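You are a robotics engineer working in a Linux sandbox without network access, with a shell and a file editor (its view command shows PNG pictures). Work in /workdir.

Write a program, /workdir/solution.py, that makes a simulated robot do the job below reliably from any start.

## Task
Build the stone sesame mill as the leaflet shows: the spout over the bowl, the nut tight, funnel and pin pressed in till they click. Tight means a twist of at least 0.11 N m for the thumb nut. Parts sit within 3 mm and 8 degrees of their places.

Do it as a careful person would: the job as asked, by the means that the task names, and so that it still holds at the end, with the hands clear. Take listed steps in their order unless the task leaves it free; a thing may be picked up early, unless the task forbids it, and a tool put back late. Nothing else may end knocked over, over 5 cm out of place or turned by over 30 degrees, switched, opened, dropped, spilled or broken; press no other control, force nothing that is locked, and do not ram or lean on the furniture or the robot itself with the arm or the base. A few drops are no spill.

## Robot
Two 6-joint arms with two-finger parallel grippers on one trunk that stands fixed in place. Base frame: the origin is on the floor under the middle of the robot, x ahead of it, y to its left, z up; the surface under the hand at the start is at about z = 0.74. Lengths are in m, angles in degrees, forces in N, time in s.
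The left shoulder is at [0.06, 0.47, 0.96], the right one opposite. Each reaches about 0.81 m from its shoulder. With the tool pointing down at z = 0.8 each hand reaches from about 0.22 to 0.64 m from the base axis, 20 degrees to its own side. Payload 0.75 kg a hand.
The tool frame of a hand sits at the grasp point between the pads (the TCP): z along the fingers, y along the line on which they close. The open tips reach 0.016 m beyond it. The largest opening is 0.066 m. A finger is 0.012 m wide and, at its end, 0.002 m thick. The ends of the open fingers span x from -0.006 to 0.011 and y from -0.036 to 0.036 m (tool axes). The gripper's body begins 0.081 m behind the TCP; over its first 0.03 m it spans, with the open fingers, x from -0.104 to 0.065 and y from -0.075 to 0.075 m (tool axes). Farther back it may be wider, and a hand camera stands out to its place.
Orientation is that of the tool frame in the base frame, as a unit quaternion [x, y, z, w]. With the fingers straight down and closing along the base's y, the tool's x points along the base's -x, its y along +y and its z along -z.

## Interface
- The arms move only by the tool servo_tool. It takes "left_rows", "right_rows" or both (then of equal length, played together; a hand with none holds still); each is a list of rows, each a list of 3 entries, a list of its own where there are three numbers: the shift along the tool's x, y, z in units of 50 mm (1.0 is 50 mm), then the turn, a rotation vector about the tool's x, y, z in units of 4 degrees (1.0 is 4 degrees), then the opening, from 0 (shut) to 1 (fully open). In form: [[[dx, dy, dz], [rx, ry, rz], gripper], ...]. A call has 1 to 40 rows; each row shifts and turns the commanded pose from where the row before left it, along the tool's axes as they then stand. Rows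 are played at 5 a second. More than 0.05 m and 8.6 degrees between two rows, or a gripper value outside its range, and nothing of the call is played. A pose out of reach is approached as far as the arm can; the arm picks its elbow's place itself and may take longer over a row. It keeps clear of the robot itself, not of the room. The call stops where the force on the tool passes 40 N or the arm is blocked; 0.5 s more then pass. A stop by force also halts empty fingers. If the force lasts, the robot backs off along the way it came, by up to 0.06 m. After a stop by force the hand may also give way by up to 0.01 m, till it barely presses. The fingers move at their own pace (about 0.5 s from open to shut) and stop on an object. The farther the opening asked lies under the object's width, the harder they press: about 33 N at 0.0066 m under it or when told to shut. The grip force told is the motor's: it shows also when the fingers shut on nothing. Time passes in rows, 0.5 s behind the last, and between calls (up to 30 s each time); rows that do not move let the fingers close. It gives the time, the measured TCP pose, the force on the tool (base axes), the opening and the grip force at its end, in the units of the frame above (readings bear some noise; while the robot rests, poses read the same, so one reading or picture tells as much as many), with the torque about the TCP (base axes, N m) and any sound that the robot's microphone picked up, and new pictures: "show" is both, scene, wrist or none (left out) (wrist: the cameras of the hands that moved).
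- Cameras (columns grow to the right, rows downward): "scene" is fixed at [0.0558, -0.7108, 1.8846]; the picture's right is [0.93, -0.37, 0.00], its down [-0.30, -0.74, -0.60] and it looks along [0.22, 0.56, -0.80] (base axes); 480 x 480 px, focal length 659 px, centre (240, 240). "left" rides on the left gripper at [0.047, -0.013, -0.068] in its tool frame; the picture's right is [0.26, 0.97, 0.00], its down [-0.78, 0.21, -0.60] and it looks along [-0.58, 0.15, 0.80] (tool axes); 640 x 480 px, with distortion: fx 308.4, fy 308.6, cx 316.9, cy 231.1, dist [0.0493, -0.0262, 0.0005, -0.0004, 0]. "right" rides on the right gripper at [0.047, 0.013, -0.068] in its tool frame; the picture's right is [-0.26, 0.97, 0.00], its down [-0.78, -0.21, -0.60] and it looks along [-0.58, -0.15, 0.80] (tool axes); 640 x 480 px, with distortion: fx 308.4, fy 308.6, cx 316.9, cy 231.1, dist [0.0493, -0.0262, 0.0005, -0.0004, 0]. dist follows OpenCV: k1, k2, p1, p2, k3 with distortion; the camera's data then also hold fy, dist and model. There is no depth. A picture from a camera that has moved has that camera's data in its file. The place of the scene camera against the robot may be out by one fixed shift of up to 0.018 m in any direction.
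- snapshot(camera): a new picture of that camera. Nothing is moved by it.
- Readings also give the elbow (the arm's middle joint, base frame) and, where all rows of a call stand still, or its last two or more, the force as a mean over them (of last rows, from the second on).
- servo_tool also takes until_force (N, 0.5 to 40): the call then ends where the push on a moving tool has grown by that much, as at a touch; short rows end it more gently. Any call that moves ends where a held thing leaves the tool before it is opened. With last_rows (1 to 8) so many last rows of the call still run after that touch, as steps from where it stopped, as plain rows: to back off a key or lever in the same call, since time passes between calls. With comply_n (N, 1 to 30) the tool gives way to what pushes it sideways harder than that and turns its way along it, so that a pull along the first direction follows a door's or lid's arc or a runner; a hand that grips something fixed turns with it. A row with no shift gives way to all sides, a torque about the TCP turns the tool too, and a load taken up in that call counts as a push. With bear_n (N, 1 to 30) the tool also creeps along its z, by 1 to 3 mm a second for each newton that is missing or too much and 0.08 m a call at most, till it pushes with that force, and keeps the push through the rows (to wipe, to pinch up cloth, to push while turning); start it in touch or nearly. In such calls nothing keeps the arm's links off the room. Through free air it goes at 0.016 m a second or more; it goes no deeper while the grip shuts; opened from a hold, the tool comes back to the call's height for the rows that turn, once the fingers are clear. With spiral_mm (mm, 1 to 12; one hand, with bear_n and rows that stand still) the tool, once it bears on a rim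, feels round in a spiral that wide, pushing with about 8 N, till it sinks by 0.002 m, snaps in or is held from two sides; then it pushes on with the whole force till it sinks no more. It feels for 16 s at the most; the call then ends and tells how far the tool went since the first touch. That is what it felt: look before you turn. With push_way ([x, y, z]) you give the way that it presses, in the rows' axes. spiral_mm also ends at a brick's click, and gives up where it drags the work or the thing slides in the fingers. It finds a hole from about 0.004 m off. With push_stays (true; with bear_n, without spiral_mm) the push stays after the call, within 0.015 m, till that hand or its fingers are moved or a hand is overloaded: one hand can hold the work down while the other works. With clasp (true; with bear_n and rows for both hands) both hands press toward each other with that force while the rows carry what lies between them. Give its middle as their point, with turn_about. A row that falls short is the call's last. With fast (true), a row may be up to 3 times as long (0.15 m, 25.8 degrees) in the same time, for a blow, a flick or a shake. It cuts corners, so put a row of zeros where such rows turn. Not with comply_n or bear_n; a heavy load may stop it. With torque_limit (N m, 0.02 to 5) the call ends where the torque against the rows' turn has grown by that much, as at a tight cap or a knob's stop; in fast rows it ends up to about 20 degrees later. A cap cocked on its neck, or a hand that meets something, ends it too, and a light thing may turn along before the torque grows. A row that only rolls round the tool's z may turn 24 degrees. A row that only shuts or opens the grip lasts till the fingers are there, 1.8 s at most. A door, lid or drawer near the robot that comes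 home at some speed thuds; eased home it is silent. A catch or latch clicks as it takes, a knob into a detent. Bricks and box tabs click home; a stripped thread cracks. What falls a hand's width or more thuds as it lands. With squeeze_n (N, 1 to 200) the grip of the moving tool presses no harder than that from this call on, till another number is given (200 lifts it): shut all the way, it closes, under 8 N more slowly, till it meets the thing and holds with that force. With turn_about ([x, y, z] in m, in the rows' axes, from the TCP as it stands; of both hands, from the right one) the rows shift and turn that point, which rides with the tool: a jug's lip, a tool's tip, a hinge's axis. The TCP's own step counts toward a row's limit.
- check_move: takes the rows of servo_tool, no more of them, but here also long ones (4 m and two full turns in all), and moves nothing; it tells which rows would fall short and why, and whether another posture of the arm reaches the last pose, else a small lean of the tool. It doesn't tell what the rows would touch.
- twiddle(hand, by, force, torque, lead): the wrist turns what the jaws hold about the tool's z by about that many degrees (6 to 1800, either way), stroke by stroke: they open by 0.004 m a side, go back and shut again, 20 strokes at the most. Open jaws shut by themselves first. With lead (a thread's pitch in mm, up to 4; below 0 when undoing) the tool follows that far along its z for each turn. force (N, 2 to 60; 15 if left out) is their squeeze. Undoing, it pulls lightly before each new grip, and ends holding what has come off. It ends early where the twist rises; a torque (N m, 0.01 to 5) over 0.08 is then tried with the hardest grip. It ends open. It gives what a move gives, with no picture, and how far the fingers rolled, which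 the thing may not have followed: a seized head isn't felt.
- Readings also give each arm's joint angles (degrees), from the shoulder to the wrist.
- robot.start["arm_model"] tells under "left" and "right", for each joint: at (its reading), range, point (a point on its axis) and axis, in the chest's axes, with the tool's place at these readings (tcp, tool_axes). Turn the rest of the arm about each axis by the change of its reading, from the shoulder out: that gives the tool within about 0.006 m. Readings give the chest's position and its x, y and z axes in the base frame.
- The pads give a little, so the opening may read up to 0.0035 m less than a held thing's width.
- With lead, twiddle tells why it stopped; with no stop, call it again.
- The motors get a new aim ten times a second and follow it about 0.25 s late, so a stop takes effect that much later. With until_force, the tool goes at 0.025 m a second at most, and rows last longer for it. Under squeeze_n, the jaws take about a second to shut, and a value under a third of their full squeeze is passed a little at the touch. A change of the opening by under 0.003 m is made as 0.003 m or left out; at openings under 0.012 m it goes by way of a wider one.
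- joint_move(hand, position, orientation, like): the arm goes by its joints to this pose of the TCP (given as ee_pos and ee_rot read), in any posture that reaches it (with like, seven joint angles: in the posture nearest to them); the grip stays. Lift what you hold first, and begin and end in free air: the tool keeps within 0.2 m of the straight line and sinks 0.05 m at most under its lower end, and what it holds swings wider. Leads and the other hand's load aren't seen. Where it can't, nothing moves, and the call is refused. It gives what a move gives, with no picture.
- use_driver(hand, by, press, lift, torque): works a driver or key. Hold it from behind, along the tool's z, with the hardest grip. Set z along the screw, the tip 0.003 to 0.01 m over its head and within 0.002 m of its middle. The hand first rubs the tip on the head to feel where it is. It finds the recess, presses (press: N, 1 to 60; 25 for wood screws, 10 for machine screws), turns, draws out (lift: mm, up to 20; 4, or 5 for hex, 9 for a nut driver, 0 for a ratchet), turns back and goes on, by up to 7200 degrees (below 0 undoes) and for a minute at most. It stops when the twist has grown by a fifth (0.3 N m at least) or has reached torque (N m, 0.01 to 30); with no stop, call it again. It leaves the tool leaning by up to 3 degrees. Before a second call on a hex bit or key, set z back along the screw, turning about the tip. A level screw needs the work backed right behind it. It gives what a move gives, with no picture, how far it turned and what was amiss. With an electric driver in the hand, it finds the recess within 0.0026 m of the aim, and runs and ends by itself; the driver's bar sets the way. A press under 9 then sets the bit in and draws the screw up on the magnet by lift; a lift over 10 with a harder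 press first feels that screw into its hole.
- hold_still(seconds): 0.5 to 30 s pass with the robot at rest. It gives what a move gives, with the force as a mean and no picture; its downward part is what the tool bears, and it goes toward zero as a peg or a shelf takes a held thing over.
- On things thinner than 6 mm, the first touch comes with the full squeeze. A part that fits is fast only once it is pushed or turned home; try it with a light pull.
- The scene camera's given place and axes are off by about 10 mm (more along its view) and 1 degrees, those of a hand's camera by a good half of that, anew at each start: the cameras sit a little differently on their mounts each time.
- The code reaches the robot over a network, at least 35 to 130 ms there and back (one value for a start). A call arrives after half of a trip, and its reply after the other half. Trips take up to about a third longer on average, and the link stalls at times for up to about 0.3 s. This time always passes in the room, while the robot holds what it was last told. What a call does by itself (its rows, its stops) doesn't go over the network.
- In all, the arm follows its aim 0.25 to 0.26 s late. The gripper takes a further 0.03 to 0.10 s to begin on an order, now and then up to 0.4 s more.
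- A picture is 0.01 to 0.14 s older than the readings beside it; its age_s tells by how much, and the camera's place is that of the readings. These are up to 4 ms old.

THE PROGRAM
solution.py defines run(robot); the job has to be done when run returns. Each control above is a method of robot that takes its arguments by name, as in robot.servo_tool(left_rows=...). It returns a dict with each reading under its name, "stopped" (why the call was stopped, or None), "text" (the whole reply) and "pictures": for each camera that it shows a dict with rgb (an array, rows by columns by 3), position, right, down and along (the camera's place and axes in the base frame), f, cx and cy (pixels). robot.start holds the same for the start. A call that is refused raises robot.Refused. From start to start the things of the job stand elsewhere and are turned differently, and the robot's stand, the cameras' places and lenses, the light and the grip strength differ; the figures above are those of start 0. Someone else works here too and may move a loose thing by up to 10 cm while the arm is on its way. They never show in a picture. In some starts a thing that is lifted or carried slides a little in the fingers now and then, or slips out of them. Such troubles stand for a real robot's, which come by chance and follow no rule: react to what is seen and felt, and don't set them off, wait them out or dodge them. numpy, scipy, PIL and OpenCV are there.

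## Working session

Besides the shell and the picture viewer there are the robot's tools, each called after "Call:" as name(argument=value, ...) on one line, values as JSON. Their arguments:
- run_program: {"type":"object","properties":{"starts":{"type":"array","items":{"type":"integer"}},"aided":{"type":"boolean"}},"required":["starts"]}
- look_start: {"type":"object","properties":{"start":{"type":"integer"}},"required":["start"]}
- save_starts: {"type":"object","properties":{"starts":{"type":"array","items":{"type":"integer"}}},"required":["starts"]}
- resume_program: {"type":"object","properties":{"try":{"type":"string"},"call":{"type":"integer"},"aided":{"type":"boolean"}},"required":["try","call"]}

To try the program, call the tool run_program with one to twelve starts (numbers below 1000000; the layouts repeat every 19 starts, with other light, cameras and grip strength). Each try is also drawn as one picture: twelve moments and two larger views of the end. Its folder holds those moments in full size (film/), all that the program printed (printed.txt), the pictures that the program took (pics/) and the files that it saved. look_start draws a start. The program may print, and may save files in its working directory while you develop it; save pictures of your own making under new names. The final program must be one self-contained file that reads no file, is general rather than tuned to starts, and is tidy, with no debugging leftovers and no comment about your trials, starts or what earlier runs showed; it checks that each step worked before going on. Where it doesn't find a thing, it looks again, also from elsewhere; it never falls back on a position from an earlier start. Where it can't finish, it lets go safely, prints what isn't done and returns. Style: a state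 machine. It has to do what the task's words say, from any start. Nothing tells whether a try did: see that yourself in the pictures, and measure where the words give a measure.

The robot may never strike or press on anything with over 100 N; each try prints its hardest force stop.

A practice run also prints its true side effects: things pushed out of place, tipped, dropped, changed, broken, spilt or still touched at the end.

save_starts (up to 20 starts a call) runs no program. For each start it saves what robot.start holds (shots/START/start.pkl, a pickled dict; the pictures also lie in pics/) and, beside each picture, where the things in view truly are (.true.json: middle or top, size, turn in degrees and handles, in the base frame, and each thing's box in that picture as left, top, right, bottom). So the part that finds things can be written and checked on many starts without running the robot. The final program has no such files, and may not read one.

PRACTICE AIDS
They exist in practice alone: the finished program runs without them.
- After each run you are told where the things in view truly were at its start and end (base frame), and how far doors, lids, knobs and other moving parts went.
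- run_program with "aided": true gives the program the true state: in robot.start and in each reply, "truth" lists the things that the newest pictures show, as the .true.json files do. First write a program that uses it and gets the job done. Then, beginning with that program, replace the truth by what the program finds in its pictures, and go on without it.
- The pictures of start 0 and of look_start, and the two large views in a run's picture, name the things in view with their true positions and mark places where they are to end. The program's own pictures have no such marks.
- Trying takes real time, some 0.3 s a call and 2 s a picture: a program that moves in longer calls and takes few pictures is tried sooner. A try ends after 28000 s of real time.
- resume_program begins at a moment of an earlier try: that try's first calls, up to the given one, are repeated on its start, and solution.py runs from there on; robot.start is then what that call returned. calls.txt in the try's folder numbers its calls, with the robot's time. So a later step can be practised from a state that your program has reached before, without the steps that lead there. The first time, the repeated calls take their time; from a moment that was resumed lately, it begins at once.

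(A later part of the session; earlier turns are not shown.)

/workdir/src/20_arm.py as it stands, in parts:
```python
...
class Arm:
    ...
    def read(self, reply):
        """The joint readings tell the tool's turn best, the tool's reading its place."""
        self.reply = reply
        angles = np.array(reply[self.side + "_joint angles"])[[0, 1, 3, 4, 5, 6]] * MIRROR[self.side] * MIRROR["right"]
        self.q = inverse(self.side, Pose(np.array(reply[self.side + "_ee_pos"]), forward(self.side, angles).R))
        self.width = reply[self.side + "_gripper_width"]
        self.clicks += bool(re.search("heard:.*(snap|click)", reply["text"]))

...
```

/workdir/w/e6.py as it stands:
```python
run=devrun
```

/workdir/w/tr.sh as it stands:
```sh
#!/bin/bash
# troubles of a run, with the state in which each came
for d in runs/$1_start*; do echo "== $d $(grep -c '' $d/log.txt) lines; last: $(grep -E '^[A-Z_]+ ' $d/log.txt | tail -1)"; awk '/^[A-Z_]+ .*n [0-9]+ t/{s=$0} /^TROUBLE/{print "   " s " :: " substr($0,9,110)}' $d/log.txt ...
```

```bash
cd /workdir; cp -r src w/src_bak11; bash w/mk.sh src/*.py w/dev.py w/e6.py; python -c "import ast;ast.parse(open('solution.py').read())"; cat src/00_head.py src/10_geom.py src/20_arm.py src/30_view.py
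```

```text
"""Builds the stone sesame mill.

Lengths are in metres and angles in degrees. Poses are in the robot's base frame
unless a name says otherwise.
"""
import copy
import itertools
import re
from collections import Counter, defaultdict
from contextlib import suppress
from dataclasses import dataclass, replace
from enum import Enum, auto
from functools import cached_property

import cv2
import numpy as np
from scipy import ndimage
from scipy.linalg import block_diag
from scipy.spatial.transform import Rotation

MM = 0.001
UP = np.array([0.0, 0.0, 1.0])


class Trouble(Exception):
    """A step did not go as planned; the state machine decides what follows."""


class Stopped(Trouble):
    """The robot ended a move early."""


# ---------------------------------------------------------------- geometry

def unit(v):
    v = np.asarray(v, float)
    return v / np.maximum(np.linalg.norm(v, axis=-1, keepdims=True), 1e-12)


def turn(rotation_vector):
    return cv2.Rodrigues(np.radians(np.asarray(rotation_vector, float)))[0]


def turn_of(matrix):
    return Rotation.from_matrix(matrix).as_rotvec(degrees=True)


def about(axis, angle):
    i, j, matrix = (axis + 1) % 3, (axis + 2) % 3, np.zeros(np.shape(angle) + (3, 3))
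    matrix[..., axis, axis] = 1
    matrix[..., i, i] = matrix[..., j, j] = np.cos(np.radians(angle))
    matrix[..., j, i] = np.sin(np.radians(angle))
    matrix[..., i, j] = -matrix[..., j, i]
    return matrix


def about_y(angle):
    return about(1, angle)


def about_z(angle):
    return about(2, angle)


def bearing(v):
    return np.degrees(np.arctan2(v[..., 1], v[..., 0]))


def wrapped(angle, period=360.0):
    return (angle + period / 2) % period - period / 2


def angle_between(a, b):
    return np.degrees(np.arccos(np.clip(unit(a) @ unit(b), -1, 1)))


def swing(a, b):
    """The shortest rotation that takes direction a to direction b."""
    axis = np.cross(a, b)
    if np.linalg.norm(axis) < 1e-9:
        axis = np.cross(a, [0.6, 0.8, 0.0])
    return turn(unit(axis) * angle_between(a, b))


@dataclass(frozen=True)
class Pose:
    """One pose, or a stack of them."""
    p: np.ndarray
    R: np.ndarray

    def __matmul__(self, other):
        return Pose(self.p + (self.R @ other.p[..., None])[..., 0], self.R @ other.R)

    def __getitem__(self, index):
        return Pose(self.p[index], self.R[index])

    @property
    def axis(self):
        return self.R[..., 2]

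    def inverse(self):
        return Pose(-self.R.T @ self.p, self.R.T)

    def place(self, points):
        return np.asarray(points, float) @ self.R.swapaxes(-1, -2) + (self.p[:, None] if self.p.ndim > 1 else self.p)

    def local(self, points):
        return (np.asarray(points, float) - self.p) @ self.R

    def moved(self, shift):
        return Pose(self.p + shift, self.R)

    def turned(self, rotation, pivot):
        return Pose(pivot + rotation @ (self.p - pivot), rotation @ self.R)

    def toward(self, other, share):
        return Pose(self.p + share * (other.p - self.p), turn(share * turn_of(other.R @ self.R.T)) @ self.R)


def upright(position, yaw=0.0):
    return Pose(np.array(position, float), about_z(yaw))


def leaning(heading, lean):
    """Tool axes whose fingers lean from straight down toward a heading, the camera behind them."""
    return about_z(heading) @ about_y(180.0 - lean)


# ---------------------------------------------------------------- arm kinematics
# Joint vectors: waist, upper arm from upright, elbow bend, forearm roll, wrist pitch, wrist roll.

SHOULDER = {"left": np.array([0.06, 0.47, 0.96]), "right": np.array([0.06, -0.47, 0.96])}
UPPER_ARM, FOREARM, HAND = 0.3059, 0.3000, 0.1997
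JOINT_LOW = np.array([-120.0, -70.0, 17.0, -160.0, 14.0, -168.0])
JOINT_HIGH = np.array([120.0, 78.0, 158.0, 160.0, 120.0, 168.0])


def forward(side, q):
    waist, lift, bend, roll, pitch, spin = q.T
    upper, lower = about_z(waist) @ about_y(lift), about_z(waist) @ about_y(lift + bend)
    tool = lower @ about_z(roll) @ about_y(pitch) @ about_z(spin)
    return Pose(SHOULDER[side] + UPPER_ARM * upper[..., 2] + FOREARM * lower[..., 2] + HAND * tool[..., 2], tool)


def inverse(side, pose):
    x, y, z = (pose.p - HAND * pose.axis - SHOULDER[side]).T
    bend = np.arccos(np.clip((x * x + y * y + z * z - UPPER_ARM ** 2 - FOREARM ** 2) / (2 * UPPER_ARM * FOREARM), -1, 1))
    lift = np.arctan2(np.hypot(x, y), z) - np.arctan2(FOREARM * np.sin(bend), UPPER_ARM + FOREARM * np.cos(bend))
    waist = np.arctan2(y, x)
    rest = about_y(-np.degrees(lift + bend)) @ about_z(-np.degrees(waist)) @ pose.R
    return np.degrees([waist, lift, bend, np.arctan2(rest[..., 1, 2], rest[..., 0, 2]),
                       np.arccos(np.clip(rest[..., 2, 2], -1, 1)), np.arctan2(rest[..., 2, 1], -rest[..., 2, 0])]).T


def jacobian(side, q):
    """Shift (m) and turn (radians) of the tool for one radian of each joint, a row for each joint."""
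    pose, nudged = forward(side, q), forward(side, q + np.degrees(1e-5) * np.eye(6))
    return np.c_[nudged.p - pose.p, np.radians(turn_of(nudged.R @ pose.R.T))] / 1e-5


def joint_margin(q):
    """Degrees to the nearest limit, singular wrist or stretched elbow."""
    return np.minimum(q - JOINT_LOW, JOINT_HIGH - q).min(-1)
# ---------------------------------------------------------------- one arm

FULL_OPENING = 0.066
CAMERA_PLACE = {"left": np.array([0.0475, -0.0126, -0.0678]), "right": np.array([0.0475, 0.0126, -0.0678])}
MIRROR = {"left": np.ones(6), "right": np.array([-1, 1, 1, -1, 1, -1])}
WRIST = np.array([0, 0, 0, 1, 1, 1])
STIFFNESS = np.array([43.0, 265.0, 227.0, 42.0, 37.0, 10.4])  # N m per radian
FRICTION = np.array([0.13, 0.65, 0.28, 0.12, 0.12, 0.10])  # how far a joint trails its aim


def camera_axes(picture):
    axes = np.array([picture["right"], picture["down"], picture["along"]]).T
    return Rotation.from_matrix(axes).as_matrix()


class Arm:
    """Moves one arm in true coordinates, making up for its soft joints and their friction.

    `errors` holds six joint offsets, the camera's shift (mm) and turn on its mount, and the shoulder's
    shift (mm). `q` is the joint vector read and `goal` the one wanted; `aim` is the one commanded,
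    which lies beyond it by the `sag` learnt so far and by the friction on each joint's `way`.
    """

    def __init__(self, robot, side):
        self.robot, self.side = robot, side
        self.errors, self.sag, self.way = np.zeros(15), np.zeros(6), np.zeros(6)
        self.opening, self.load, self.clicks, self.adrift, self.cast = FULL_OPENING, 0.0, 0, True, None
        self.read(robot.start)
        self.aim = self.goal = self.q
        picture, tool = robot.start["pictures"][side], forward(side, self.q)
        self.mount = Pose(CAMERA_PLACE[side], tool.R.T @ camera_axes(picture))
        self.picture_shift = picture["position"] - tool.place(self.mount.p)

    def read(self, reply):
        """The joint readings tell the tool's turn best, the tool's reading its place."""
        self.reply = reply
        angles = np.array(reply[self.side + "_joint angles"])[[0, 1, 3, 4, 5, 6]] * MIRROR[self.side] * MIRROR["right"]
        self.q = inverse(self.side, Pose(np.array(reply[self.side + "_ee_pos"]), forward(self.side, angles).R))
        self.width = reply[self.side + "_gripper_width"]
        self.clicks += bool(re.search("heard:.*(snap|click)", reply["text"]))

    def tool_at(self, q, errors=None):
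        errors = self.errors if errors is None else errors
        return forward(self.side, q + errors[:6]).moved(errors[12:] * MM)

    def camera_mount(self, errors=None):
        errors = self.errors if errors is None else errors
        return Pose(self.mount.p + errors[6:9] * MM, turn(errors[9:12]) @ self.mount.R)

    def joints_for(self, pose):
        return inverse(self.side, pose.moved(-self.errors[12:] * MM)) - self.errors[:6]

    @property
    def pose(self):
        return self.tool_at(self.q)

    @property
    def lag(self):
        """How far the tool is from where it is wanted."""
        return self.pose.p - self.tool_at(self.goal).p

    def snapshot(self):
        return View(self, self.robot.snapshot(camera=self.side)["pictures"][self.side])

    def between(self, start, end):
        """Joint vectors on the straight way in joint space, close enough together to be rows."""
        for count in itertools.count(1):
            postures = np.linspace(start, end, count + 1)
            poses = forward(self.side, postures)
            turns = turn_of(poses.R[:-1].swapaxes(1, 2) @ poses.R[1:])
            if np.linalg.norm(np.diff(poses.p, axis=0), axis=1).max() < 0.048 and np.linalg.norm(turns, axis=1).max() < 8.3:
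                return list(postures[1:])

    def send(self, aims, **options):
        poses = [forward(self.side, q) for q in [self.aim] + aims]
        steps = [a.inverse() @ b for a, b in zip(poses, poses[1:])]
        rows = [[(s.p / 0.05).tolist(), (turn_of(s.R) / 4).tolist(), self.opening / FULL_OPENING] for s in steps]
        self.read(self.robot.servo_tool(**{self.side + "_rows": rows}, **options))
        self.aim = self.q if self.reply["stopped"] else aims[-1]

    def play(self, aims, **options):
        """Sends joint aims as rows. Where they lead out of reach, the arm goes back the way it came."""
        aims = [q for start, end in zip([self.aim] + aims, aims) for q in self.between(start, end)]
        for first in range(0, len(aims), 40):
            start, batch = self.aim, aims[first:first + 40]
            self.send(batch, **options)
            reason = self.reply["stopped"]
            if not reason and "out of reach" in self.reply["text"]:
                reason = "out of reach"
                self.send(batch[-2::-1] + [start])
            if reason:
                self.goal, self.adrift = self.q, True
                self.learn(1.0)
                raise Stopped(f"the {self.side} arm was stopped: {reason}")

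    def give(self, q, push=0.0, twist=0.0):
        """How far the joints yield while the tool bears its load, pushes down (N) and twists about the vertical (N m)."""
        return np.degrees(jacobian(self.side, q) @ [0, 0, self.load - push, 0, 0, twist] / STIFFNESS)

    def follow(self, postures, rest=1, push=0.0, twist=0.0, **options):
        """Leads the joints through the postures, then rests for some rows."""
        aims, last = [], self.goal
        for q in postures:
            moving = np.abs(q - last) > 0.035
            self.way, last = np.where(moving, np.sign(q - last), self.way), np.where(moving, q, last)
            aims.append(q + self.sag + self.way * FRICTION + self.give(q, push, twist))
        self.goal = postures[-1]
        self.play(aims + aims[-1:] * rest, **options)

    def learn(self, share=0.8):
        """Takes a share of what the joints miss their goal by as sag; only true in free air."""
        self.sag += share * (self.aim - self.q - self.way * FRICTION - self.give(self.goal) - self.sag)

    def glide(self, pose, step=0.008, **options):
        """Moves the tool on a straight line."""
        start = self.tool_at(self.goal)
        count = int(max(np.linalg.norm(pose.p - start.p) / step, np.linalg.norm(turn_of(pose.R @ start.R.T)) / 4)) + 1
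        self.follow([self.joints_for(start.toward(pose, (k + 1) / count)) for k in range(count)], **options)

    def relax(self, pose):
        """Aims at a pose close to the present one without reversing the joints' friction."""
        self.goal = self.joints_for(pose)
        self.follow([self.goal])

    def come_down(self, pose, tolerance):
        """Lowers the tool to a pose in free air. Joints at rest stick, so the aim is corrected on the way."""
        for attempt in range(4):
            if attempt:
                self.glide(pose.moved(0.026 * UP), rest=0)
            for height in (0.014, 0.0):
                self.glide(pose.moved(height * UP), step=0.004)
                self.learn(0.55)
                st(self, 'down %.0f' % (height * 1e3))  # DEV
            if np.hypot(*self.lag[:2]) < tolerance * (1 + attempt / 4) and abs(self.lag[2]) < (1.5 + attempt / 2) * MM:
                return

    def grip(self, opening, squeeze=200.0):
        self.opening = float(np.clip(opening, 0.0, FULL_OPENING))
        self.play([self.aim] * 4, squeeze_n=squeeze)

    def anchor(self):
        """Makes the commanded pose known again after a stop has changed it."""
        pose, self.adrift = forward(self.side, self.aim), False
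        with suppress(self.robot.Refused):
            self.read(self.robot.joint_move(hand=self.side, position=pose.p.tolist(),
                                            orientation=Rotation.from_matrix(pose.R).as_quat().tolist()))
            self.sag = np.zeros(6)


# ---------------------------------------------------------------- pictures

# Cross-sections of one finger in mm: tool z, least and greatest x, inner and outer y from the pad's face.
FINGER = np.array([[16.5, -2.5, 9, 0, 2.5], [0, -7, 13.5, 0.5, 10], [-20, -13, 19.5, 2, 22],
                   [-40, -19, 26, 3, 42], [-50, -22, 31, 4, 52], [-62, -26, 30, 5, 52]])


def finger_corners(width, depths):
    """Corners of both fingers' cross-sections at the given tool z (mm): finger, depth, corner, xyz."""
    x0, x1, y0, y1 = (np.interp(-depths, -FINGER[:, 0], column) for column in FINGER[:, 1:].T)
    corners = [(x0, y0), (x1, y0), (x0, y1), (x1 - 0.1 * (y1 - y0), y1)]
    one = np.stack([np.c_[x, y, depths] for x, y in corners], 1) * MM + [0, width / 2, 0]
    return np.stack([one, one * [1, -1, 1]])


class View:
    """A hand camera's picture with the lens distortion removed, and where it was taken."""

    def __init__(self, arm, picture):
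        self.arm, self.width = arm, arm.width
        self.K = np.array([[picture["f"], 0, picture["cx"] - 0.5], [0, picture["fy"], picture["cy"] - 0.5], [0, 0, 1]])
        maps = cv2.initUndistortRectifyMap(self.K, np.array(picture["dist"]), None, self.K,
                                           picture["rgb"].shape[1::-1], cv2.CV_32FC1)
        self.rgb = cv2.remap(np.ascontiguousarray(picture["rgb"]), *maps, cv2.INTER_CUBIC,
                             borderMode=cv2.BORDER_REPLICATE)
        given = Pose(picture["position"] - arm.picture_shift, camera_axes(picture))
        self.q = inverse(arm.side, given @ arm.mount.inverse())

    @property
    def tool(self):
        return self.arm.tool_at(self.q)

    @property
    def camera(self):
        return self.tool @ self.arm.camera_mount()

    def pixels(self, in_camera):
        depth = np.maximum(in_camera[..., 2:], 0.005)
        return in_camera[..., :2] / depth * self.K.diagonal()[:2] + self.K[:2, 2]

    def project(self, points):
        return self.pixels(self.camera.local(points))

    def finger_mask(self, margin):
        mask = np.zeros(self.rgb.shape[:2], np.uint8)
        depths = np.linspace(FINGER[0, 0], FINGER[-1, 0], 17)
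        for finger in self.pixels(self.arm.camera_mount().local(finger_corners(self.width, depths))):
            for near, far in zip(finger, finger[1:]):
                cv2.fillConvexPoly(mask, cv2.convexHull(np.round(np.vstack([near, far])).astype(np.int32)), 1)
        return cv2.dilate(mask, np.ones((2 * margin + 1,) * 2, np.uint8)) > 0

    @cached_property
    def clear(self):
        """Pixels that show the room rather than the fingers or the rim left by the lens correction."""
        return np.pad(~self.finger_mask(3)[8:-8, 10:-10], ((8, 8), (10, 10)))

    @cached_property
    def features(self):
        """Rays at unit depth and descriptors of the surface marks in the picture."""
        grey = cv2.cvtColor(self.rgb, cv2.COLOR_RGB2GRAY).astype(np.float32)
        detail = grey - cv2.GaussianBlur(grey, (0, 0), 12)
        even = detail / (np.sqrt(cv2.GaussianBlur(detail ** 2, (0, 0), 12)) + 6)
        sift = cv2.SIFT_create(1200, contrastThreshold=0.025, enable_precise_upscale=True)
        free = np.pad(~self.finger_mask(22)[12:-12, 12:-12], 12).astype(np.uint8)
        spots, descriptors = sift.detectAndCompute(np.clip(128 + 50 * even, 0, 255).astype(np.uint8), free)
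        if not spots:
            return np.zeros((0, 2)), None
        rays = (np.array([spot.pt for spot in spots]) - self.K[:2, 2]) / self.K.diagonal()[:2]
        return rays, np.sqrt(descriptors / descriptors.sum(1, keepdims=True))

    def shows(self, pixels, clouds=()):
        """Which pixels show the room, other than the things that these clouds of points outline."""
        clear = self.clear.astype(np.uint8) if len(clouds) else self.clear
        for cloud in clouds:
            cv2.fillConvexPoly(clear, cv2.convexHull(np.int32(np.clip(self.project(cloud), -9999, 9999))), 0)
        column, row = np.moveaxis(np.clip(np.round(pixels), 0, np.array(self.rgb.shape[1::-1]) - 1).astype(int), -1, 0)
        return clear[row, column] > 0


def sample(image, pixels):
    """Bilinear samples of an image at an array of pixel positions with at least two leading axes."""
    flat = pixels.reshape(len(pixels), -1, 2).astype(np.float32)
    values = cv2.remap(image, flat, None, cv2.INTER_LINEAR, borderMode=cv2.BORDER_REPLICATE)
    return values.reshape(pixels.shape[:-1] + image.shape[2:])
```

Call:
run_program(starts=[92,93,94,95,96,97,98,99,100,101,102,103], aided=true)

```text
start 92: the program ran to its end; ended at 1564 s after 807 calls; force stops 0; side effects: none; picture: runs/036_start92/film.png
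truly, at the start (base frame, m): mill base middle [0.456, 0.057, 0.826], turned -91.0 degrees; sesame bowl middle [0.385, -0.414, 0.757], turned -145.0 degrees; catch pan middle [0.399, 0.395, 0.756], turned -94.0 degrees; furrowed millstone middle [0.571, 0.496, 0.766], turned -54.0 degrees; runner stone middle [0.539, 0.299, 0.769], turned -14.0 degrees; brass collar middle [0.56, -0.348, 0.751], turned 174.0 degrees; wooden grip middle [0.485, -0.297, 0.771], turned -90.0 degrees; thumb nut middle [0.612, -0.04, 0.748], turned -116.0 degrees; copper funnel middle [0.625, 0.031, 0.752], turned -107.0 degrees; handle pin middle [0.42, -0.27, 0.756], turned 117.0 degrees; millstone board middle [0.45, 0.38, 0.744], turned -94.0 degrees; mill fittings board middle [0.455, -0.215, 0.751], turned -90.0 degrees
truly, at the end (base frame, m): mill base middle [0.456, 0.057, 0.826], turned -91.0 degrees; sesame bowl middle [0.455, -0.018, 0.779], turned -30.0 degrees; catch pan middle [0.457, 0.079, 0.814], turned -91.0 degrees; furrowed millstone middle [0.456, 0.093, 0.838], turned -91.0 degrees; runner stone middle [0.457, 0.093, 0.865], turned -91.0 degrees; brass collar middle [0.457, 0.093, 0.892], turned -68.0 degrees; wooden grip middle [0.457, 0.057, 0.899], turned -130.0 degrees; thumb nut middle [0.457, 0.092, 0.907], turned -115.0 degrees; copper funnel middle [0.458, 0.129, 0.882], turned -36.0 degrees; handle pin middle [0.456, 0.057, 0.888], turned -162.0 degrees; millstone board middle [0.45, 0.38, 0.744], turned -94.0 degrees; blue tea bowl middle [0.423, -0.638, 0.763], turned -90.0 degrees; mill fittings board middle [0.455, -0.215, 0.751], turned -90.0 degrees

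start 93: the program ran to its end; ended at 1539 s after 795 calls; force stops 0; side effects: none; picture: runs/036_start93/film.png
truly, at the start (base frame, m): mill base middle [0.449, 0.056, 0.826], turned 169.0 degrees; sesame bowl middle [0.571, -0.169, 0.765], turned -138.0 degrees; catch pan middle [0.352, 0.382, 0.756], turned -93.0 degrees; furrowed millstone middle [0.59, 0.437, 0.765], turned 102.0 degrees; runner stone middle [0.547, 0.305, 0.769], turned 87.0 degrees; brass collar middle [0.56, -0.346, 0.752], turned 69.0 degrees; wooden grip middle [0.466, -0.308, 0.771], turned 126.0 degrees; thumb nut middle [0.325, -0.38, 0.748], turned 171.0 degrees; copper funnel middle [0.5, -0.401, 0.752], turned -158.0 degrees; handle pin middle [0.457, -0.21, 0.756], turned -78.0 degrees; mill fittings board middle [0.455, -0.215, 0.751], turned -90.0 degrees; millstone board middle [0.447, 0.384, 0.744], turned -89.0 degrees
truly, at the end (base frame, m): mill base middle [0.449, 0.056, 0.826], turned 169.0 degrees; sesame bowl middle [0.375, 0.07, 0.779], turned -119.0 degrees; catch pan middle [0.47, 0.052, 0.814], turned 169.0 degrees; furrowed millstone middle [0.483, 0.049, 0.838], turned 83.0 degrees; runner stone middle [0.483, 0.05, 0.865], turned 170.0 degrees; brass collar middle [0.484, 0.05, 0.892], turned -150.0 degrees; wooden grip middle [0.449, 0.056, 0.899], turned 89.0 degrees; thumb nut middle [0.483, 0.049, 0.907], turned -70.0 degrees; copper funnel middle [0.519, 0.043, 0.882], turned 94.0 degrees; handle pin middle [0.448, 0.056, 0.888], turned 157.0 degrees; millstone board middle [0.447, 0.384, 0.744], turned -89.0 degrees; mill fittings board middle [0.455, -0.215, 0.751], turned -90.0 degrees

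start 94: the program ran to its end; ended at 1475 s after 781 calls; force stops 0; side effects: none; picture: runs/036_start94/film.png
truly, at the start (base frame, m): mill base middle [0.506, -0.049, 0.826], turned -85.0 degrees; sesame bowl middle [0.358, -0.041, 0.757], turned 140.0 degrees; catch pan middle [0.393, 0.271, 0.756], turned -86.0 degrees; furrowed millstone middle [0.584, 0.382, 0.765], turned -88.0 degrees; runner stone middle [0.556, 0.208, 0.769], turned -1.0 degrees; brass collar middle [0.349, -0.517, 0.746], turned 124.0 degrees; wooden grip middle [0.485, -0.397, 0.771], turned -90.0 degrees; thumb nut middle [0.505, -0.223, 0.756], turned -157.0 degrees; copper funnel middle [0.529, -0.476, 0.752], turned -87.0 degrees; handle pin middle [0.491, -0.354, 0.756], turned -169.0 degrees; millstone board middle [0.446, 0.263, 0.744], turned -86.0 degrees; mill fittings board middle [0.455, -0.315, 0.751], turned -90.0 degrees
truly, at the end (base frame, m): mill base middle [0.506, -0.049, 0.826], turned -85.0 degrees; sesame bowl middle [0.512, -0.124, 0.779], turned -159.0 degrees; catch pan middle [0.505, -0.028, 0.814], turned -84.0 degrees; furrowed millstone middle [0.503, -0.014, 0.838], turned -87.0 degrees; runner stone middle [0.503, -0.014, 0.865], turned -83.0 degrees; brass collar middle [0.503, -0.014, 0.892], turned -71.0 degrees; wooden grip middle [0.508, -0.049, 0.899], turned -88.0 degrees; thumb nut middle [0.503, -0.014, 0.907], turned -170.0 degrees; copper funnel middle [0.498, 0.021, 0.882], turned -159.0 degrees; handle pin middle [0.507, -0.049, 0.888], turned -129.0 degrees; mill fittings board middle [0.455, -0.315, 0.751], turned -90.0 degrees; millstone board middle [0.446, 0.263, 0.744], turned -86.0 degrees

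start 95: the program ran to its end; ended at 1374 s after 735 calls; force stops 0; side effects: none; picture: runs/036_start95/film.png
truly, at the start (base frame, m): mill base middle [0.434, 0.054, 0.826], turned 173.0 degrees; sesame bowl middle [0.37, -0.089, 0.765], turned 14.0 degrees; catch pan middle [0.354, 0.315, 0.756], turned -83.0 degrees; furrowed millstone middle [0.513, 0.457, 0.765], turned -128.0 degrees; runner stone middle [0.54, 0.243, 0.769], turned 79.0 degrees; brass collar middle [0.296, -0.296, 0.754], turned 95.0 degrees; wooden grip middle [0.439, -0.284, 0.771], turned -93.0 degrees; thumb nut middle [0.466, -0.376, 0.748], turned 66.0 degrees; copper funnel middle [0.613, -0.073, 0.752], turned -142.0 degrees; handle pin middle [0.461, -0.153, 0.756], turned 61.0 degrees; millstone board middle [0.436, 0.315, 0.744], turned -89.0 degrees; mill fittings board middle [0.414, -0.2, 0.751], turned -93.0 degrees; sesame mill leaflet middle [0.75, 0.043, 0.873], turned -91.0 degrees
truly, at the end (base frame, m): mill base middle [0.434, 0.054, 0.826], turned 173.0 degrees; sesame bowl middle [0.359, 0.063, 0.779], turned 104.0 degrees; catch pan middle [0.455, 0.052, 0.814], turned 173.0 degrees; furrowed millstone middle [0.469, 0.05, 0.838], turned -94.0 degrees; runner stone middle [0.468, 0.05, 0.865], turned 173.0 degrees; brass collar middle [0.468, 0.05, 0.892], turned -171.0 degrees; wooden grip middle [0.433, 0.056, 0.899], turned -128.0 degrees; thumb nut middle [0.469, 0.05, 0.907], turned 146.0 degrees; copper funnel middle [0.504, 0.046, 0.882], turned 127.0 degrees; handle pin middle [0.433, 0.055, 0.888], turned 124.0 degrees; millstone board middle [0.436, 0.315, 0.744], turned -89.0 degrees; mill fittings board middle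 [0.413, -0.2, 0.751], turned -93.0 degrees; blue tea bowl middle [0.423, -0.638, 0.763], turned -90.0 degrees

start 96: the program ran to its end; ended at 1280 s after 700 calls; force stops 0; side effects: none; picture: runs/036_start96/film.png
truly, at the start (base frame, m): mill base middle [0.512, -0.094, 0.826], turned -96.0 degrees; sesame bowl middle [0.583, -0.271, 0.765], turned 120.0 degrees; catch pan middle [0.413, 0.204, 0.756], turned 107.0 degrees; furrowed millstone middle [0.616, 0.358, 0.765], turned -82.0 degrees; runner stone middle [0.566, 0.157, 0.769], turned -86.0 degrees; brass collar middle [0.521, -0.591, 0.746], turned -111.0 degrees; wooden grip middle [0.489, -0.429, 0.771], turned 10.0 degrees; thumb nut middle [0.399, -0.543, 0.748], turned 174.0 degrees; copper funnel middle [0.499, -0.277, 0.76], turned 89.0 degrees; handle pin middle [0.535, -0.377, 0.776], turned -90.0 degrees; mill fittings board middle [0.505, -0.365, 0.751], turned -90.0 degrees; millstone board middle [0.486, 0.214, 0.744], turned -86.0 degrees
truly, at the end (base frame, m): mill base middle [0.512, -0.094, 0.826], turned -96.0 degrees; sesame bowl middle [0.503, -0.168, 0.779], turned 16.0 degrees; catch pan middle [0.514, -0.073, 0.814], turned -97.0 degrees; furrowed millstone middle [0.515, -0.059, 0.838], turned -97.0 degrees; runner stone middle [0.515, -0.059, 0.865], turned -95.0 degrees; brass collar middle [0.515, -0.059, 0.892], turned 19.0 degrees; wooden grip middle [0.513, -0.095, 0.899], turned 6.0 degrees; thumb nut middle [0.516, -0.059, 0.907], turned -28.0 degrees; copper funnel middle [0.518, -0.024, 0.882], turned -170.0 degrees; handle pin middle [0.512, -0.095, 0.888], turned -76.0 degrees; mill fittings board middle [0.504, -0.365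, 0.751], turned -90.0 degrees; millstone board middle [0.486, 0.214, 0.744], turned -86.0 degrees

start 97: the program ran to its end; ended at 1614 s after 872 calls; force stops 0; side effects: none; picture: runs/036_start97/film.png
truly, at the start (base frame, m): mill base middle [0.523, 0.019, 0.826], turned -94.0 degrees; sesame bowl middle [0.388, 0.13, 0.757], turned -83.0 degrees; catch pan middle [0.439, 0.331, 0.756], turned -91.0 degrees; furrowed millstone middle [0.609, 0.409, 0.766], turned -156.0 degrees; runner stone middle [0.566, 0.256, 0.769], turned -91.0 degrees; brass collar middle [0.365, -0.326, 0.754], turned -173.0 degrees; wooden grip middle [0.465, -0.35, 0.771], turned -155.0 degrees; thumb nut middle [0.348, 0.015, 0.748], turned -62.0 degrees; copper funnel middle [0.577, -0.159, 0.76], turned 136.0 degrees; handle pin middle [0.477, -0.297, 0.756], turned -136.0 degrees; mill fittings board middle [0.496, -0.274, 0.751], turned -89.0 degrees; millstone board middle [0.491, 0.319, 0.744], turned -91.0 degrees
truly, at the end (base frame, m): mill base middle [0.522, 0.019, 0.826], turned -94.0 degrees; sesame bowl middle [0.517, -0.057, 0.779], turned -112.0 degrees; catch pan middle [0.524, 0.04, 0.814], turned -94.0 degrees; furrowed millstone middle [0.525, 0.054, 0.838], turned 173.0 degrees; runner stone middle [0.525, 0.054, 0.865], turned -94.0 degrees; brass collar middle [0.525, 0.054, 0.892], turned -51.0 degrees; wooden grip middle [0.523, 0.019, 0.899], turned -170.0 degrees; thumb nut middle [0.525, 0.054, 0.907], turned 15.0 degrees; copper funnel middle [0.528, 0.09, 0.882], turned 5.0 degrees; handle pin middle [0.523, 0.018, 0.888], turned -175.0 degrees; millstone board middle [0.491, 0.319, 0.744], turned -91.0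 degrees; mill fittings board middle [0.496, -0.274, 0.751], turned -89.0 degrees

start 98: the program ran to its end; ended at 1695 s after 819 calls; force stops 0; side effects: none; picture: runs/036_start98/film.png
truly, at the start (base frame, m): mill base middle [0.42, 0.008, 0.826], turned -89.0 degrees; sesame bowl middle [0.26, 0.041, 0.757], turned -34.0 degrees; catch pan middle [0.324, 0.344, 0.756], turned -91.0 degrees; furrowed millstone middle [0.533, 0.382, 0.764], turned -166.0 degrees; runner stone middle [0.491, 0.231, 0.769], turned 93.0 degrees; brass collar middle [0.484, -0.178, 0.754], turned 14.0 degrees; wooden grip middle [0.454, -0.367, 0.771], turned 6.0 degrees; thumb nut middle [0.272, -0.042, 0.748], turned 12.0 degrees; copper funnel middle [0.27, -0.095, 0.752], turned 47.0 degrees; handle pin middle [0.379, -0.287, 0.756], turned -43.0 degrees; mill fittings board middle [0.405, -0.265, 0.751], turned -90.0 degrees; millstone board middle [0.376, 0.332, 0.744], turned -91.0 degrees; sesame mill leaflet middle [0.693, 0.035, 0.873], turned -96.0 degrees
truly, at the end (base frame, m): mill base middle [0.42, 0.008, 0.826], turned -89.0 degrees; sesame bowl middle [0.422, -0.067, 0.779], turned 167.0 degrees; catch pan middle [0.42, 0.029, 0.814], turned -89.0 degrees; furrowed millstone middle [0.42, 0.043, 0.838], turned 177.0 degrees; runner stone middle [0.42, 0.043, 0.865], turned -90.0 degrees; brass collar middle [0.42, 0.044, 0.892], turned 104.0 degrees; wooden grip middle [0.454, -0.367, 0.771], turned 6.0 degrees; thumb nut middle [0.27, -0.042, 0.748], turned 11.0 degrees; copper funnel middle [0.27, -0.096, 0.752], turned 47.0 degrees; handle pin middle [0.376, -0.29, 0.756], turned -120.0 degrees; millstone board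 middle [0.376, 0.332, 0.744], turned -91.0 degrees; mill fittings board middle [0.405, -0.265, 0.751], turned -90.0 degrees; blue tea bowl middle [0.373, -0.688, 0.763], turned -90.0 degrees
Not done: thumb nut, funnel, handle pin, wooden grip. The last trouble: the base isn't where it was.

start 99: the program ran to its end; ended at 984 s after 507 calls; force stops 0; side effects: none; picture: runs/036_start99/film.png
truly, at the start (base frame, m): mill base middle [0.454, 0.062, 0.826], turned -99.0 degrees; sesame bowl middle [0.372, -0.397, 0.757], turned -169.0 degrees; catch pan middle [0.385, 0.338, 0.756], turned -8.0 degrees; furrowed millstone middle [0.629, 0.502, 0.764], turned 23.0 degrees; runner stone middle [0.549, 0.312, 0.769], turned -92.0 degrees; brass collar middle [0.324, 0.107, 0.746], turned 102.0 degrees; wooden grip middle [0.432, -0.309, 0.771], turned -22.0 degrees; thumb nut middle [0.336, -0.139, 0.756], turned -48.0 degrees; copper funnel middle [0.361, -0.225, 0.76], turned -111.0 degrees; handle pin middle [0.411, -0.151, 0.756], turned -120.0 degrees; mill fittings board middle [0.449, -0.208, 0.751], turned -92.0 degrees; millstone board middle [0.476, 0.377, 0.744], turned -92.0 degrees; sesame mill leaflet middle [0.764, 0.068, 0.873], turned -87.0 degrees
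truly, at the end (base frame, m): mill base middle [0.514, 0.083, 0.826], turned -98.0 degrees; sesame bowl middle [0.339, 0.001, 0.757], turned 116.0 degrees; catch pan middle [0.385, 0.338, 0.756], turned -8.0 degrees; furrowed millstone middle [0.629, 0.502, 0.764], turned 23.0 degrees; runner stone middle [0.549, 0.312, 0.769], turned -92.0 degrees; brass collar middle [0.324, 0.107, 0.746], turned 102.0 degrees; wooden grip middle [0.432, -0.309, 0.771], turned -22.0 degrees; thumb nut middle [0.336, -0.139, 0.756], turned -48.0 degrees; copper funnel middle [0.361, -0.225, 0.76], turned -111.0 degrees; handle pin middle [0.411, -0.151, 0.756], turned -120.0 degrees; millstone board middle [0.476, 0.377, 0.744], turned -92.0 degrees; mill fittings board middle [0.449, -0.208, 0.751], turned -92.0 degrees
Not done: bowl, catch pan, furrowed stone, runner stone, brass collar, thumb nut, funnel, handle pin, wooden grip. The last trouble: the base isn't where it was.

start 100: the program ran to its end; ended at 1212 s after 656 calls; force stops 0; side effects: none; picture: runs/036_start100/film.png
truly, at the start (base frame, m): mill base middle [0.499, 0.062, 0.826], turned -113.0 degrees; sesame bowl middle [0.607, -0.211, 0.761], turned -47.0 degrees; catch pan middle [0.398, 0.376, 0.756], turned -77.0 degrees; furrowed millstone middle [0.535, 0.548, 0.764], turned -127.0 degrees; runner stone middle [0.54, 0.333, 0.769], turned -77.0 degrees; brass collar middle [0.315, -0.103, 0.752], turned 95.0 degrees; wooden grip middle [0.43, -0.311, 0.771], turned -170.0 degrees; thumb nut middle [0.425, -0.374, 0.748], turned 68.0 degrees; copper funnel middle [0.296, -0.018, 0.752], turned 118.0 degrees; handle pin middle [0.434, -0.162, 0.756], turned -130.0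 degrees; mill fittings board middle [0.455, -0.215, 0.751], turned -90.0 degrees; millstone board middle [0.452, 0.377, 0.744], turned -77.0 degrees
truly, at the end (base frame, m): mill base middle [0.499, 0.062, 0.826], turned -113.0 degrees; sesame bowl middle [0.47, -0.007, 0.779], turned -29.0 degrees; catch pan middle [0.507, 0.082, 0.814], turned -115.0 degrees; furrowed millstone middle [0.513, 0.094, 0.838], turned -110.0 degrees; runner stone middle [0.512, 0.094, 0.865], turned -112.0 degrees; brass collar middle [0.513, 0.094, 0.892], turned 161.0 degrees; wooden grip middle [0.499, 0.061, 0.899], turned 136.0 degrees; thumb nut middle [0.513, 0.094, 0.907], turned 38.0 degrees; copper funnel middle [0.526, 0.128, 0.882], turned 0.0 degrees; handle pin middle [0.499, 0.061, 0.888], turned 175.0 degrees; millstone board middle [0.452, 0.377, 0.744], turned -77.0 degrees; mill fittings board middle [0.455, -0.215, 0.751], turned -90.0 degrees

start 101: the program ran to its end; ended at 683 s after 366 calls; force stops 7, the hardest at 40 N; side effects: none; picture: runs/036_start101/film.png
truly, at the start (base frame, m): mill base middle [0.505, -0.018, 0.826], turned -14.0 degrees; sesame bowl middle [0.504, -0.425, 0.757], turned -180.0 degrees; catch pan middle [0.43, 0.386, 0.756], turned 173.0 degrees; furrowed millstone middle [0.629, 0.439, 0.763], turned -84.0 degrees; runner stone middle [0.61, 0.264, 0.769], turned 88.0 degrees; brass collar middle [0.387, -0.439, 0.746], turned 104.0 degrees; wooden grip middle [0.472, -0.349, 0.771], turned 24.0 degrees; thumb nut middle [0.348, -0.305, 0.748], turned 76.0 degrees; copper funnel middle [0.612, -0.193, 0.76], turned 105.0 degrees; handle pin middle [0.465, -0.262, 0.756], turned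 50.0 degrees; millstone board middle [0.513, 0.285, 0.744], turned -91.0 degrees; mill fittings board middle [0.505, -0.265, 0.751], turned -90.0 degrees
truly, at the end (base frame, m): mill base middle [0.505, -0.018, 0.826], turned -14.0 degrees; sesame bowl middle [0.578, -0.036, 0.779], turned -170.0 degrees; catch pan middle [0.485, -0.013, 0.814], turned -13.0 degrees; furrowed millstone middle [0.699, 0.467, 0.758], turned -102.0 degrees; runner stone middle [0.61, 0.264, 0.769], turned 88.0 degrees; brass collar middle [0.387, -0.439, 0.746], turned 104.0 degrees; wooden grip middle [0.472, -0.349, 0.771], turned 24.0 degrees; thumb nut middle [0.348, -0.305, 0.748], turned 76.0 degrees; copper funnel middle [0.612, -0.193, 0.76], turned 105.0 degrees; handle pin middle [0.465, -0.262, 0.756], turned 50.0 degrees; mill fittings board middle [0.505, -0.265, 0.751], turned -90.0 degrees; millstone board middle [0.513, 0.285, 0.744], turned -91.0 degrees
Not done: furrowed stone, runner stone, brass collar, thumb nut, funnel, handle pin, wooden grip. The last trouble: the left arm was stopped: stopped in row 6 (left hand): the force on the tool passed its limit at 40 N (the readings are from after the stop); the commanded pose is now the measured one.

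start 102: the program ran to its end; ended at 1217 s after 642 calls; force stops 0; side effects: none; picture: runs/036_start102/film.png
truly, at the start (base frame, m): mill base middle [0.469, 0.069, 0.826], turned -92.0 degrees; sesame bowl middle [0.363, -0.228, 0.765], turned -82.0 degrees; catch pan middle [0.365, 0.318, 0.756], turned -88.0 degrees; furrowed millstone middle [0.562, 0.469, 0.766], turned -177.0 degrees; runner stone middle [0.55, 0.3, 0.769], turned -89.0 degrees; brass collar middle [0.53, -0.343, 0.752], turned 94.0 degrees; wooden grip middle [0.507, -0.297, 0.771], turned -89.0 degrees; thumb nut middle [0.398, -0.348, 0.753], turned 5.0 degrees; copper funnel middle [0.483, -0.379, 0.752], turned 119.0 degrees; handle pin middle [0.47, -0.198, 0.756], turned 73.0 degrees; millstone board middle [0.472, 0.36, 0.744], turned -89.0 degrees; sesame mill leaflet middle [0.766, 0.09, 0.873], turned -96.0 degrees; mill fittings board middle [0.475, -0.215, 0.751], turned -89.0 degrees
truly, at the end (base frame, m): mill base middle [0.469, 0.069, 0.826], turned -92.0 degrees; sesame bowl middle [0.466, -0.007, 0.779], turned 12.0 degrees; catch pan middle [0.469, 0.09, 0.814], turned -91.0 degrees; furrowed millstone middle [0.47, 0.104, 0.838], turned 89.0 degrees; runner stone middle [0.469, 0.104, 0.865], turned -91.0 degrees; brass collar middle [0.47, 0.104, 0.892], turned -159.0 degrees; wooden grip middle [0.469, 0.068, 0.899], turned -97.0 degrees; thumb nut middle [0.47, 0.104, 0.907], turned 151.0 degrees; copper funnel middle [0.47, 0.14, 0.882], turned 46.0 degrees; handle pin middle [0.468, 0.068, 0.888], turned -151.0 degrees; millstone board middle [0.472, 0.36, 0.744], turned -89.0 degrees; mill fittings board middle [0.476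, -0.215, 0.751], turned -89.0 degrees

start 103: the program ran to its end; ended at 2190 s after 1148 calls; force stops 0; side effects: none; picture: runs/036_start103/film.png
truly, at the start (base frame, m): mill base middle [0.462, -0.03, 0.826], turned 167.0 degrees; sesame bowl middle [0.346, -0.261, 0.765], turned -137.0 degrees; catch pan middle [0.376, 0.28, 0.756], turned -82.0 degrees; furrowed millstone middle [0.531, 0.411, 0.766], turned -68.0 degrees; runner stone middle [0.513, 0.226, 0.769], turned -82.0 degrees; brass collar middle [0.53, -0.258, 0.754], turned 71.0 degrees; thumb nut middle [0.38, -0.353, 0.756], turned -74.0 degrees; copper funnel middle [0.344, -0.424, 0.76], turned -30.0 degrees; handle pin middle [0.46, -0.366, 0.756], turned 11.0 degrees; mill fittings board middle [0.456, -0.319, 0.751], turned -83.0 degrees; millstone board middle [0.429, 0.276, 0.744], turned -82.0 degrees; sesame mill leaflet middle [0.752, 0.017, 0.873], turned -88.0 degrees
truly, at the end (base frame, m): mill base middle [0.462, -0.03, 0.826], turned 167.0 degrees; sesame bowl middle [0.389, -0.012, 0.779], turned 73.0 degrees; catch pan middle [0.482, -0.035, 0.814], turned 170.0 degrees; furrowed millstone middle [0.496, -0.038, 0.838], turned -106.0 degrees; runner stone middle [0.496, -0.037, 0.865], turned 167.0 degrees; brass collar middle [0.496, -0.037, 0.892], turned 97.0 degrees; wooden grip middle [0.462, -0.029, 0.899], turned 61.0 degrees; thumb nut middle [0.496, -0.038, 0.907], turned 162.0 degrees; copper funnel middle [0.531, -0.045, 0.882], turned 90.0 degrees; handle pin middle [0.461, -0.029, 0.888], turned -168.0 degrees; mill fittings board middle [0.456, -0.32, 0.751], turned -83.0 degrees; millstone board middle [0.43, 0.276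, 0.744], turned -82.0 degrees
```

```bash
cd /workdir; bash w/tr.sh 036 40 | cut -c1-260
```

```text
== runs/036_start100 434 lines; last: FINISH  n 654 t 1353
== runs/036_start101 267 lines; last: FINISH furrowed stone n 364 t 728
   VERIFY bowl n 84 t 288 :: the bowl isn't in its place
   PICK furrowed stone n 228 t 519 :: the furrowed stone isn't where it was
   PICK furrowed stone n 252 t 561 :: the left arm was stopped: stopped in row 6 (left hand): the force on the tool passed its limit at 40 N (the re
   PICK furrowed stone n 279 t 606 :: the left arm was stopped: stopped in row 5 (left hand): the force on the tool passed its limit at 40 N (the re
   PICK furrowed stone n 306 t 645 :: the left arm was stopped: stopped in row 7 (left hand): the force on the tool passed its limit at 40 N (the re
   PICK furrowed stone n 334 t 687 :: the left arm was stopped: stopped in row 7 (left hand): the force on the tool passed its limit at 40 N (the re
   CARRY furrowed stone n 347 t 705 :: the left arm was stopped: stopped in row 5 (left hand): the force on the tool passed its limit at 40 N (the re
   CARRY furrowed stone n 350 t 710 :: the left arm was stopped: stopped in row 3 (left hand): the force on the tool passed its limit at 40 N (the re
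   RECOVER furrowed stone n 352 t 712 :: the left arm was stopped: stopped in row 6 (left hand): the force on the tool passed its limit at 40 N (the re
Not done: furrowed stone, runner stone, brass collar, thumb nut, funnel, handle pin, wooden grip. The last trouble: the left arm was stopped: stopped in row 6 (left hand): the force on the tool passed its limit at 40 N (the readings are from after the stop); t
== runs/036_start102 412 lines; last: FINISH  n 640 t 1407
== runs/036_start103 666 lines; last: FINISH  n 1146 t 2066
   VERIFY bowl n 83 t 309 :: the bowl isn't in its place
   VERIFY bowl n 171 t 456 :: the bowl isn't in its place
   VERIFY bowl n 263 t 614 :: the bowl isn't in its place
   VERIFY bowl n 348 t 752 :: the bowl isn't in its place
   VERIFY bowl n 436 t 893 :: the bowl isn't in its place
   CARRY runner stone n 627 t 1179 :: the left arm was stopped: stopped in row 7 (left hand): the held thing left the tool; the commanded pose is no
== runs/036_start92 479 lines; last: FINISH  n 805 t 1609
   PICK handle pin n 574 t 1217 :: the right arm was stopped: stopped in row 6 (right hand): the held thing left the tool; the commanded pose is 
   PLAN handle pin n 659 t 1371 :: no grasp takes the handle pin to its place
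== runs/036_start93 523 lines; last: FINISH  n 793 t 1566
   VERIFY bowl n 93 t 301 :: the bowl isn't in its place
   PICK catch pan n 197 t 471 :: the left arm was stopped: stopped in row 5 (left hand): the held thing left the tool; the commanded pose is no
   PICK furrowed stone n 259 t 572 :: the left arm was stopped: stopped in row 6 (left hand): the held thing left the tool; the commanded pose is no
   PICK brass collar n 371 t 754 :: the right arm was stopped: stopped in row 7 (right hand): the held thing left the tool; the commanded pose is 
== runs/036_start94 490 lines; last: FINISH  n 779 t 1584
   PICK handle pin n 594 t 1251 :: the handle pin isn't where it was
== runs/036_start95 510 lines; last: FINISH  n 733 t 1483
   PICK handle pin n 604 t 1266 :: the fingers missed the handle pin
   PICK handle pin n 618 t 1288 :: the fingers missed the handle pin
== runs/036_start96 470 lines; last: FINISH  n 698 t 1415
== runs/036_start97 572 lines; last: FINISH  n 870 t 1656
   VERIFY bowl n 88 t 298 :: the bowl isn't in its place
== runs/036_start98 414 lines; last: FINISH thumb nut n 816 t 1513
   CARRY thumb nut n 318 t 694 :: the base isn't where it was
   PICK thumb nut n 393 t 832 :: the base isn't where it was
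   PICK thumb nut n 460 t 938 :: the base isn't where it was
   PICK thumb nut n 527 t 1044 :: the base isn't where it was
   PICK thumb nut n 594 t 1146 :: the base isn't where it was
   PICK thumb nut n 661 t 1261 :: the base isn't where it was
   CARRY thumb nut n 738 t 1388 :: the base isn't where it was
   PICK thumb nut n 813 t 1510 :: the base isn't where it was
Not done: thumb nut, funnel, handle pin, wooden grip. The last trouble: the base isn't where it was.
== runs/036_start99 234 lines; last: FINISH bowl n 504 t 944
   VERIFY bowl n 84 t 281 :: the bowl isn't in its place
   PICK bowl n 154 t 396 :: the base isn't where it was
   CARRY bowl n 236 t 527 :: the base isn't where it was
   CARRY bowl n 325 t 660 :: the base isn't where it was
   CARRY bowl n 408 t 801 :: the base isn't where it was
   CARRY bowl n 493 t 926 :: the base isn't where it was
Not done: bowl, catch pan, furrowed stone, runner stone, brass collar, thumb nut, funnel, handle pin, wooden grip. The last trouble: the base isn't where it was.
```

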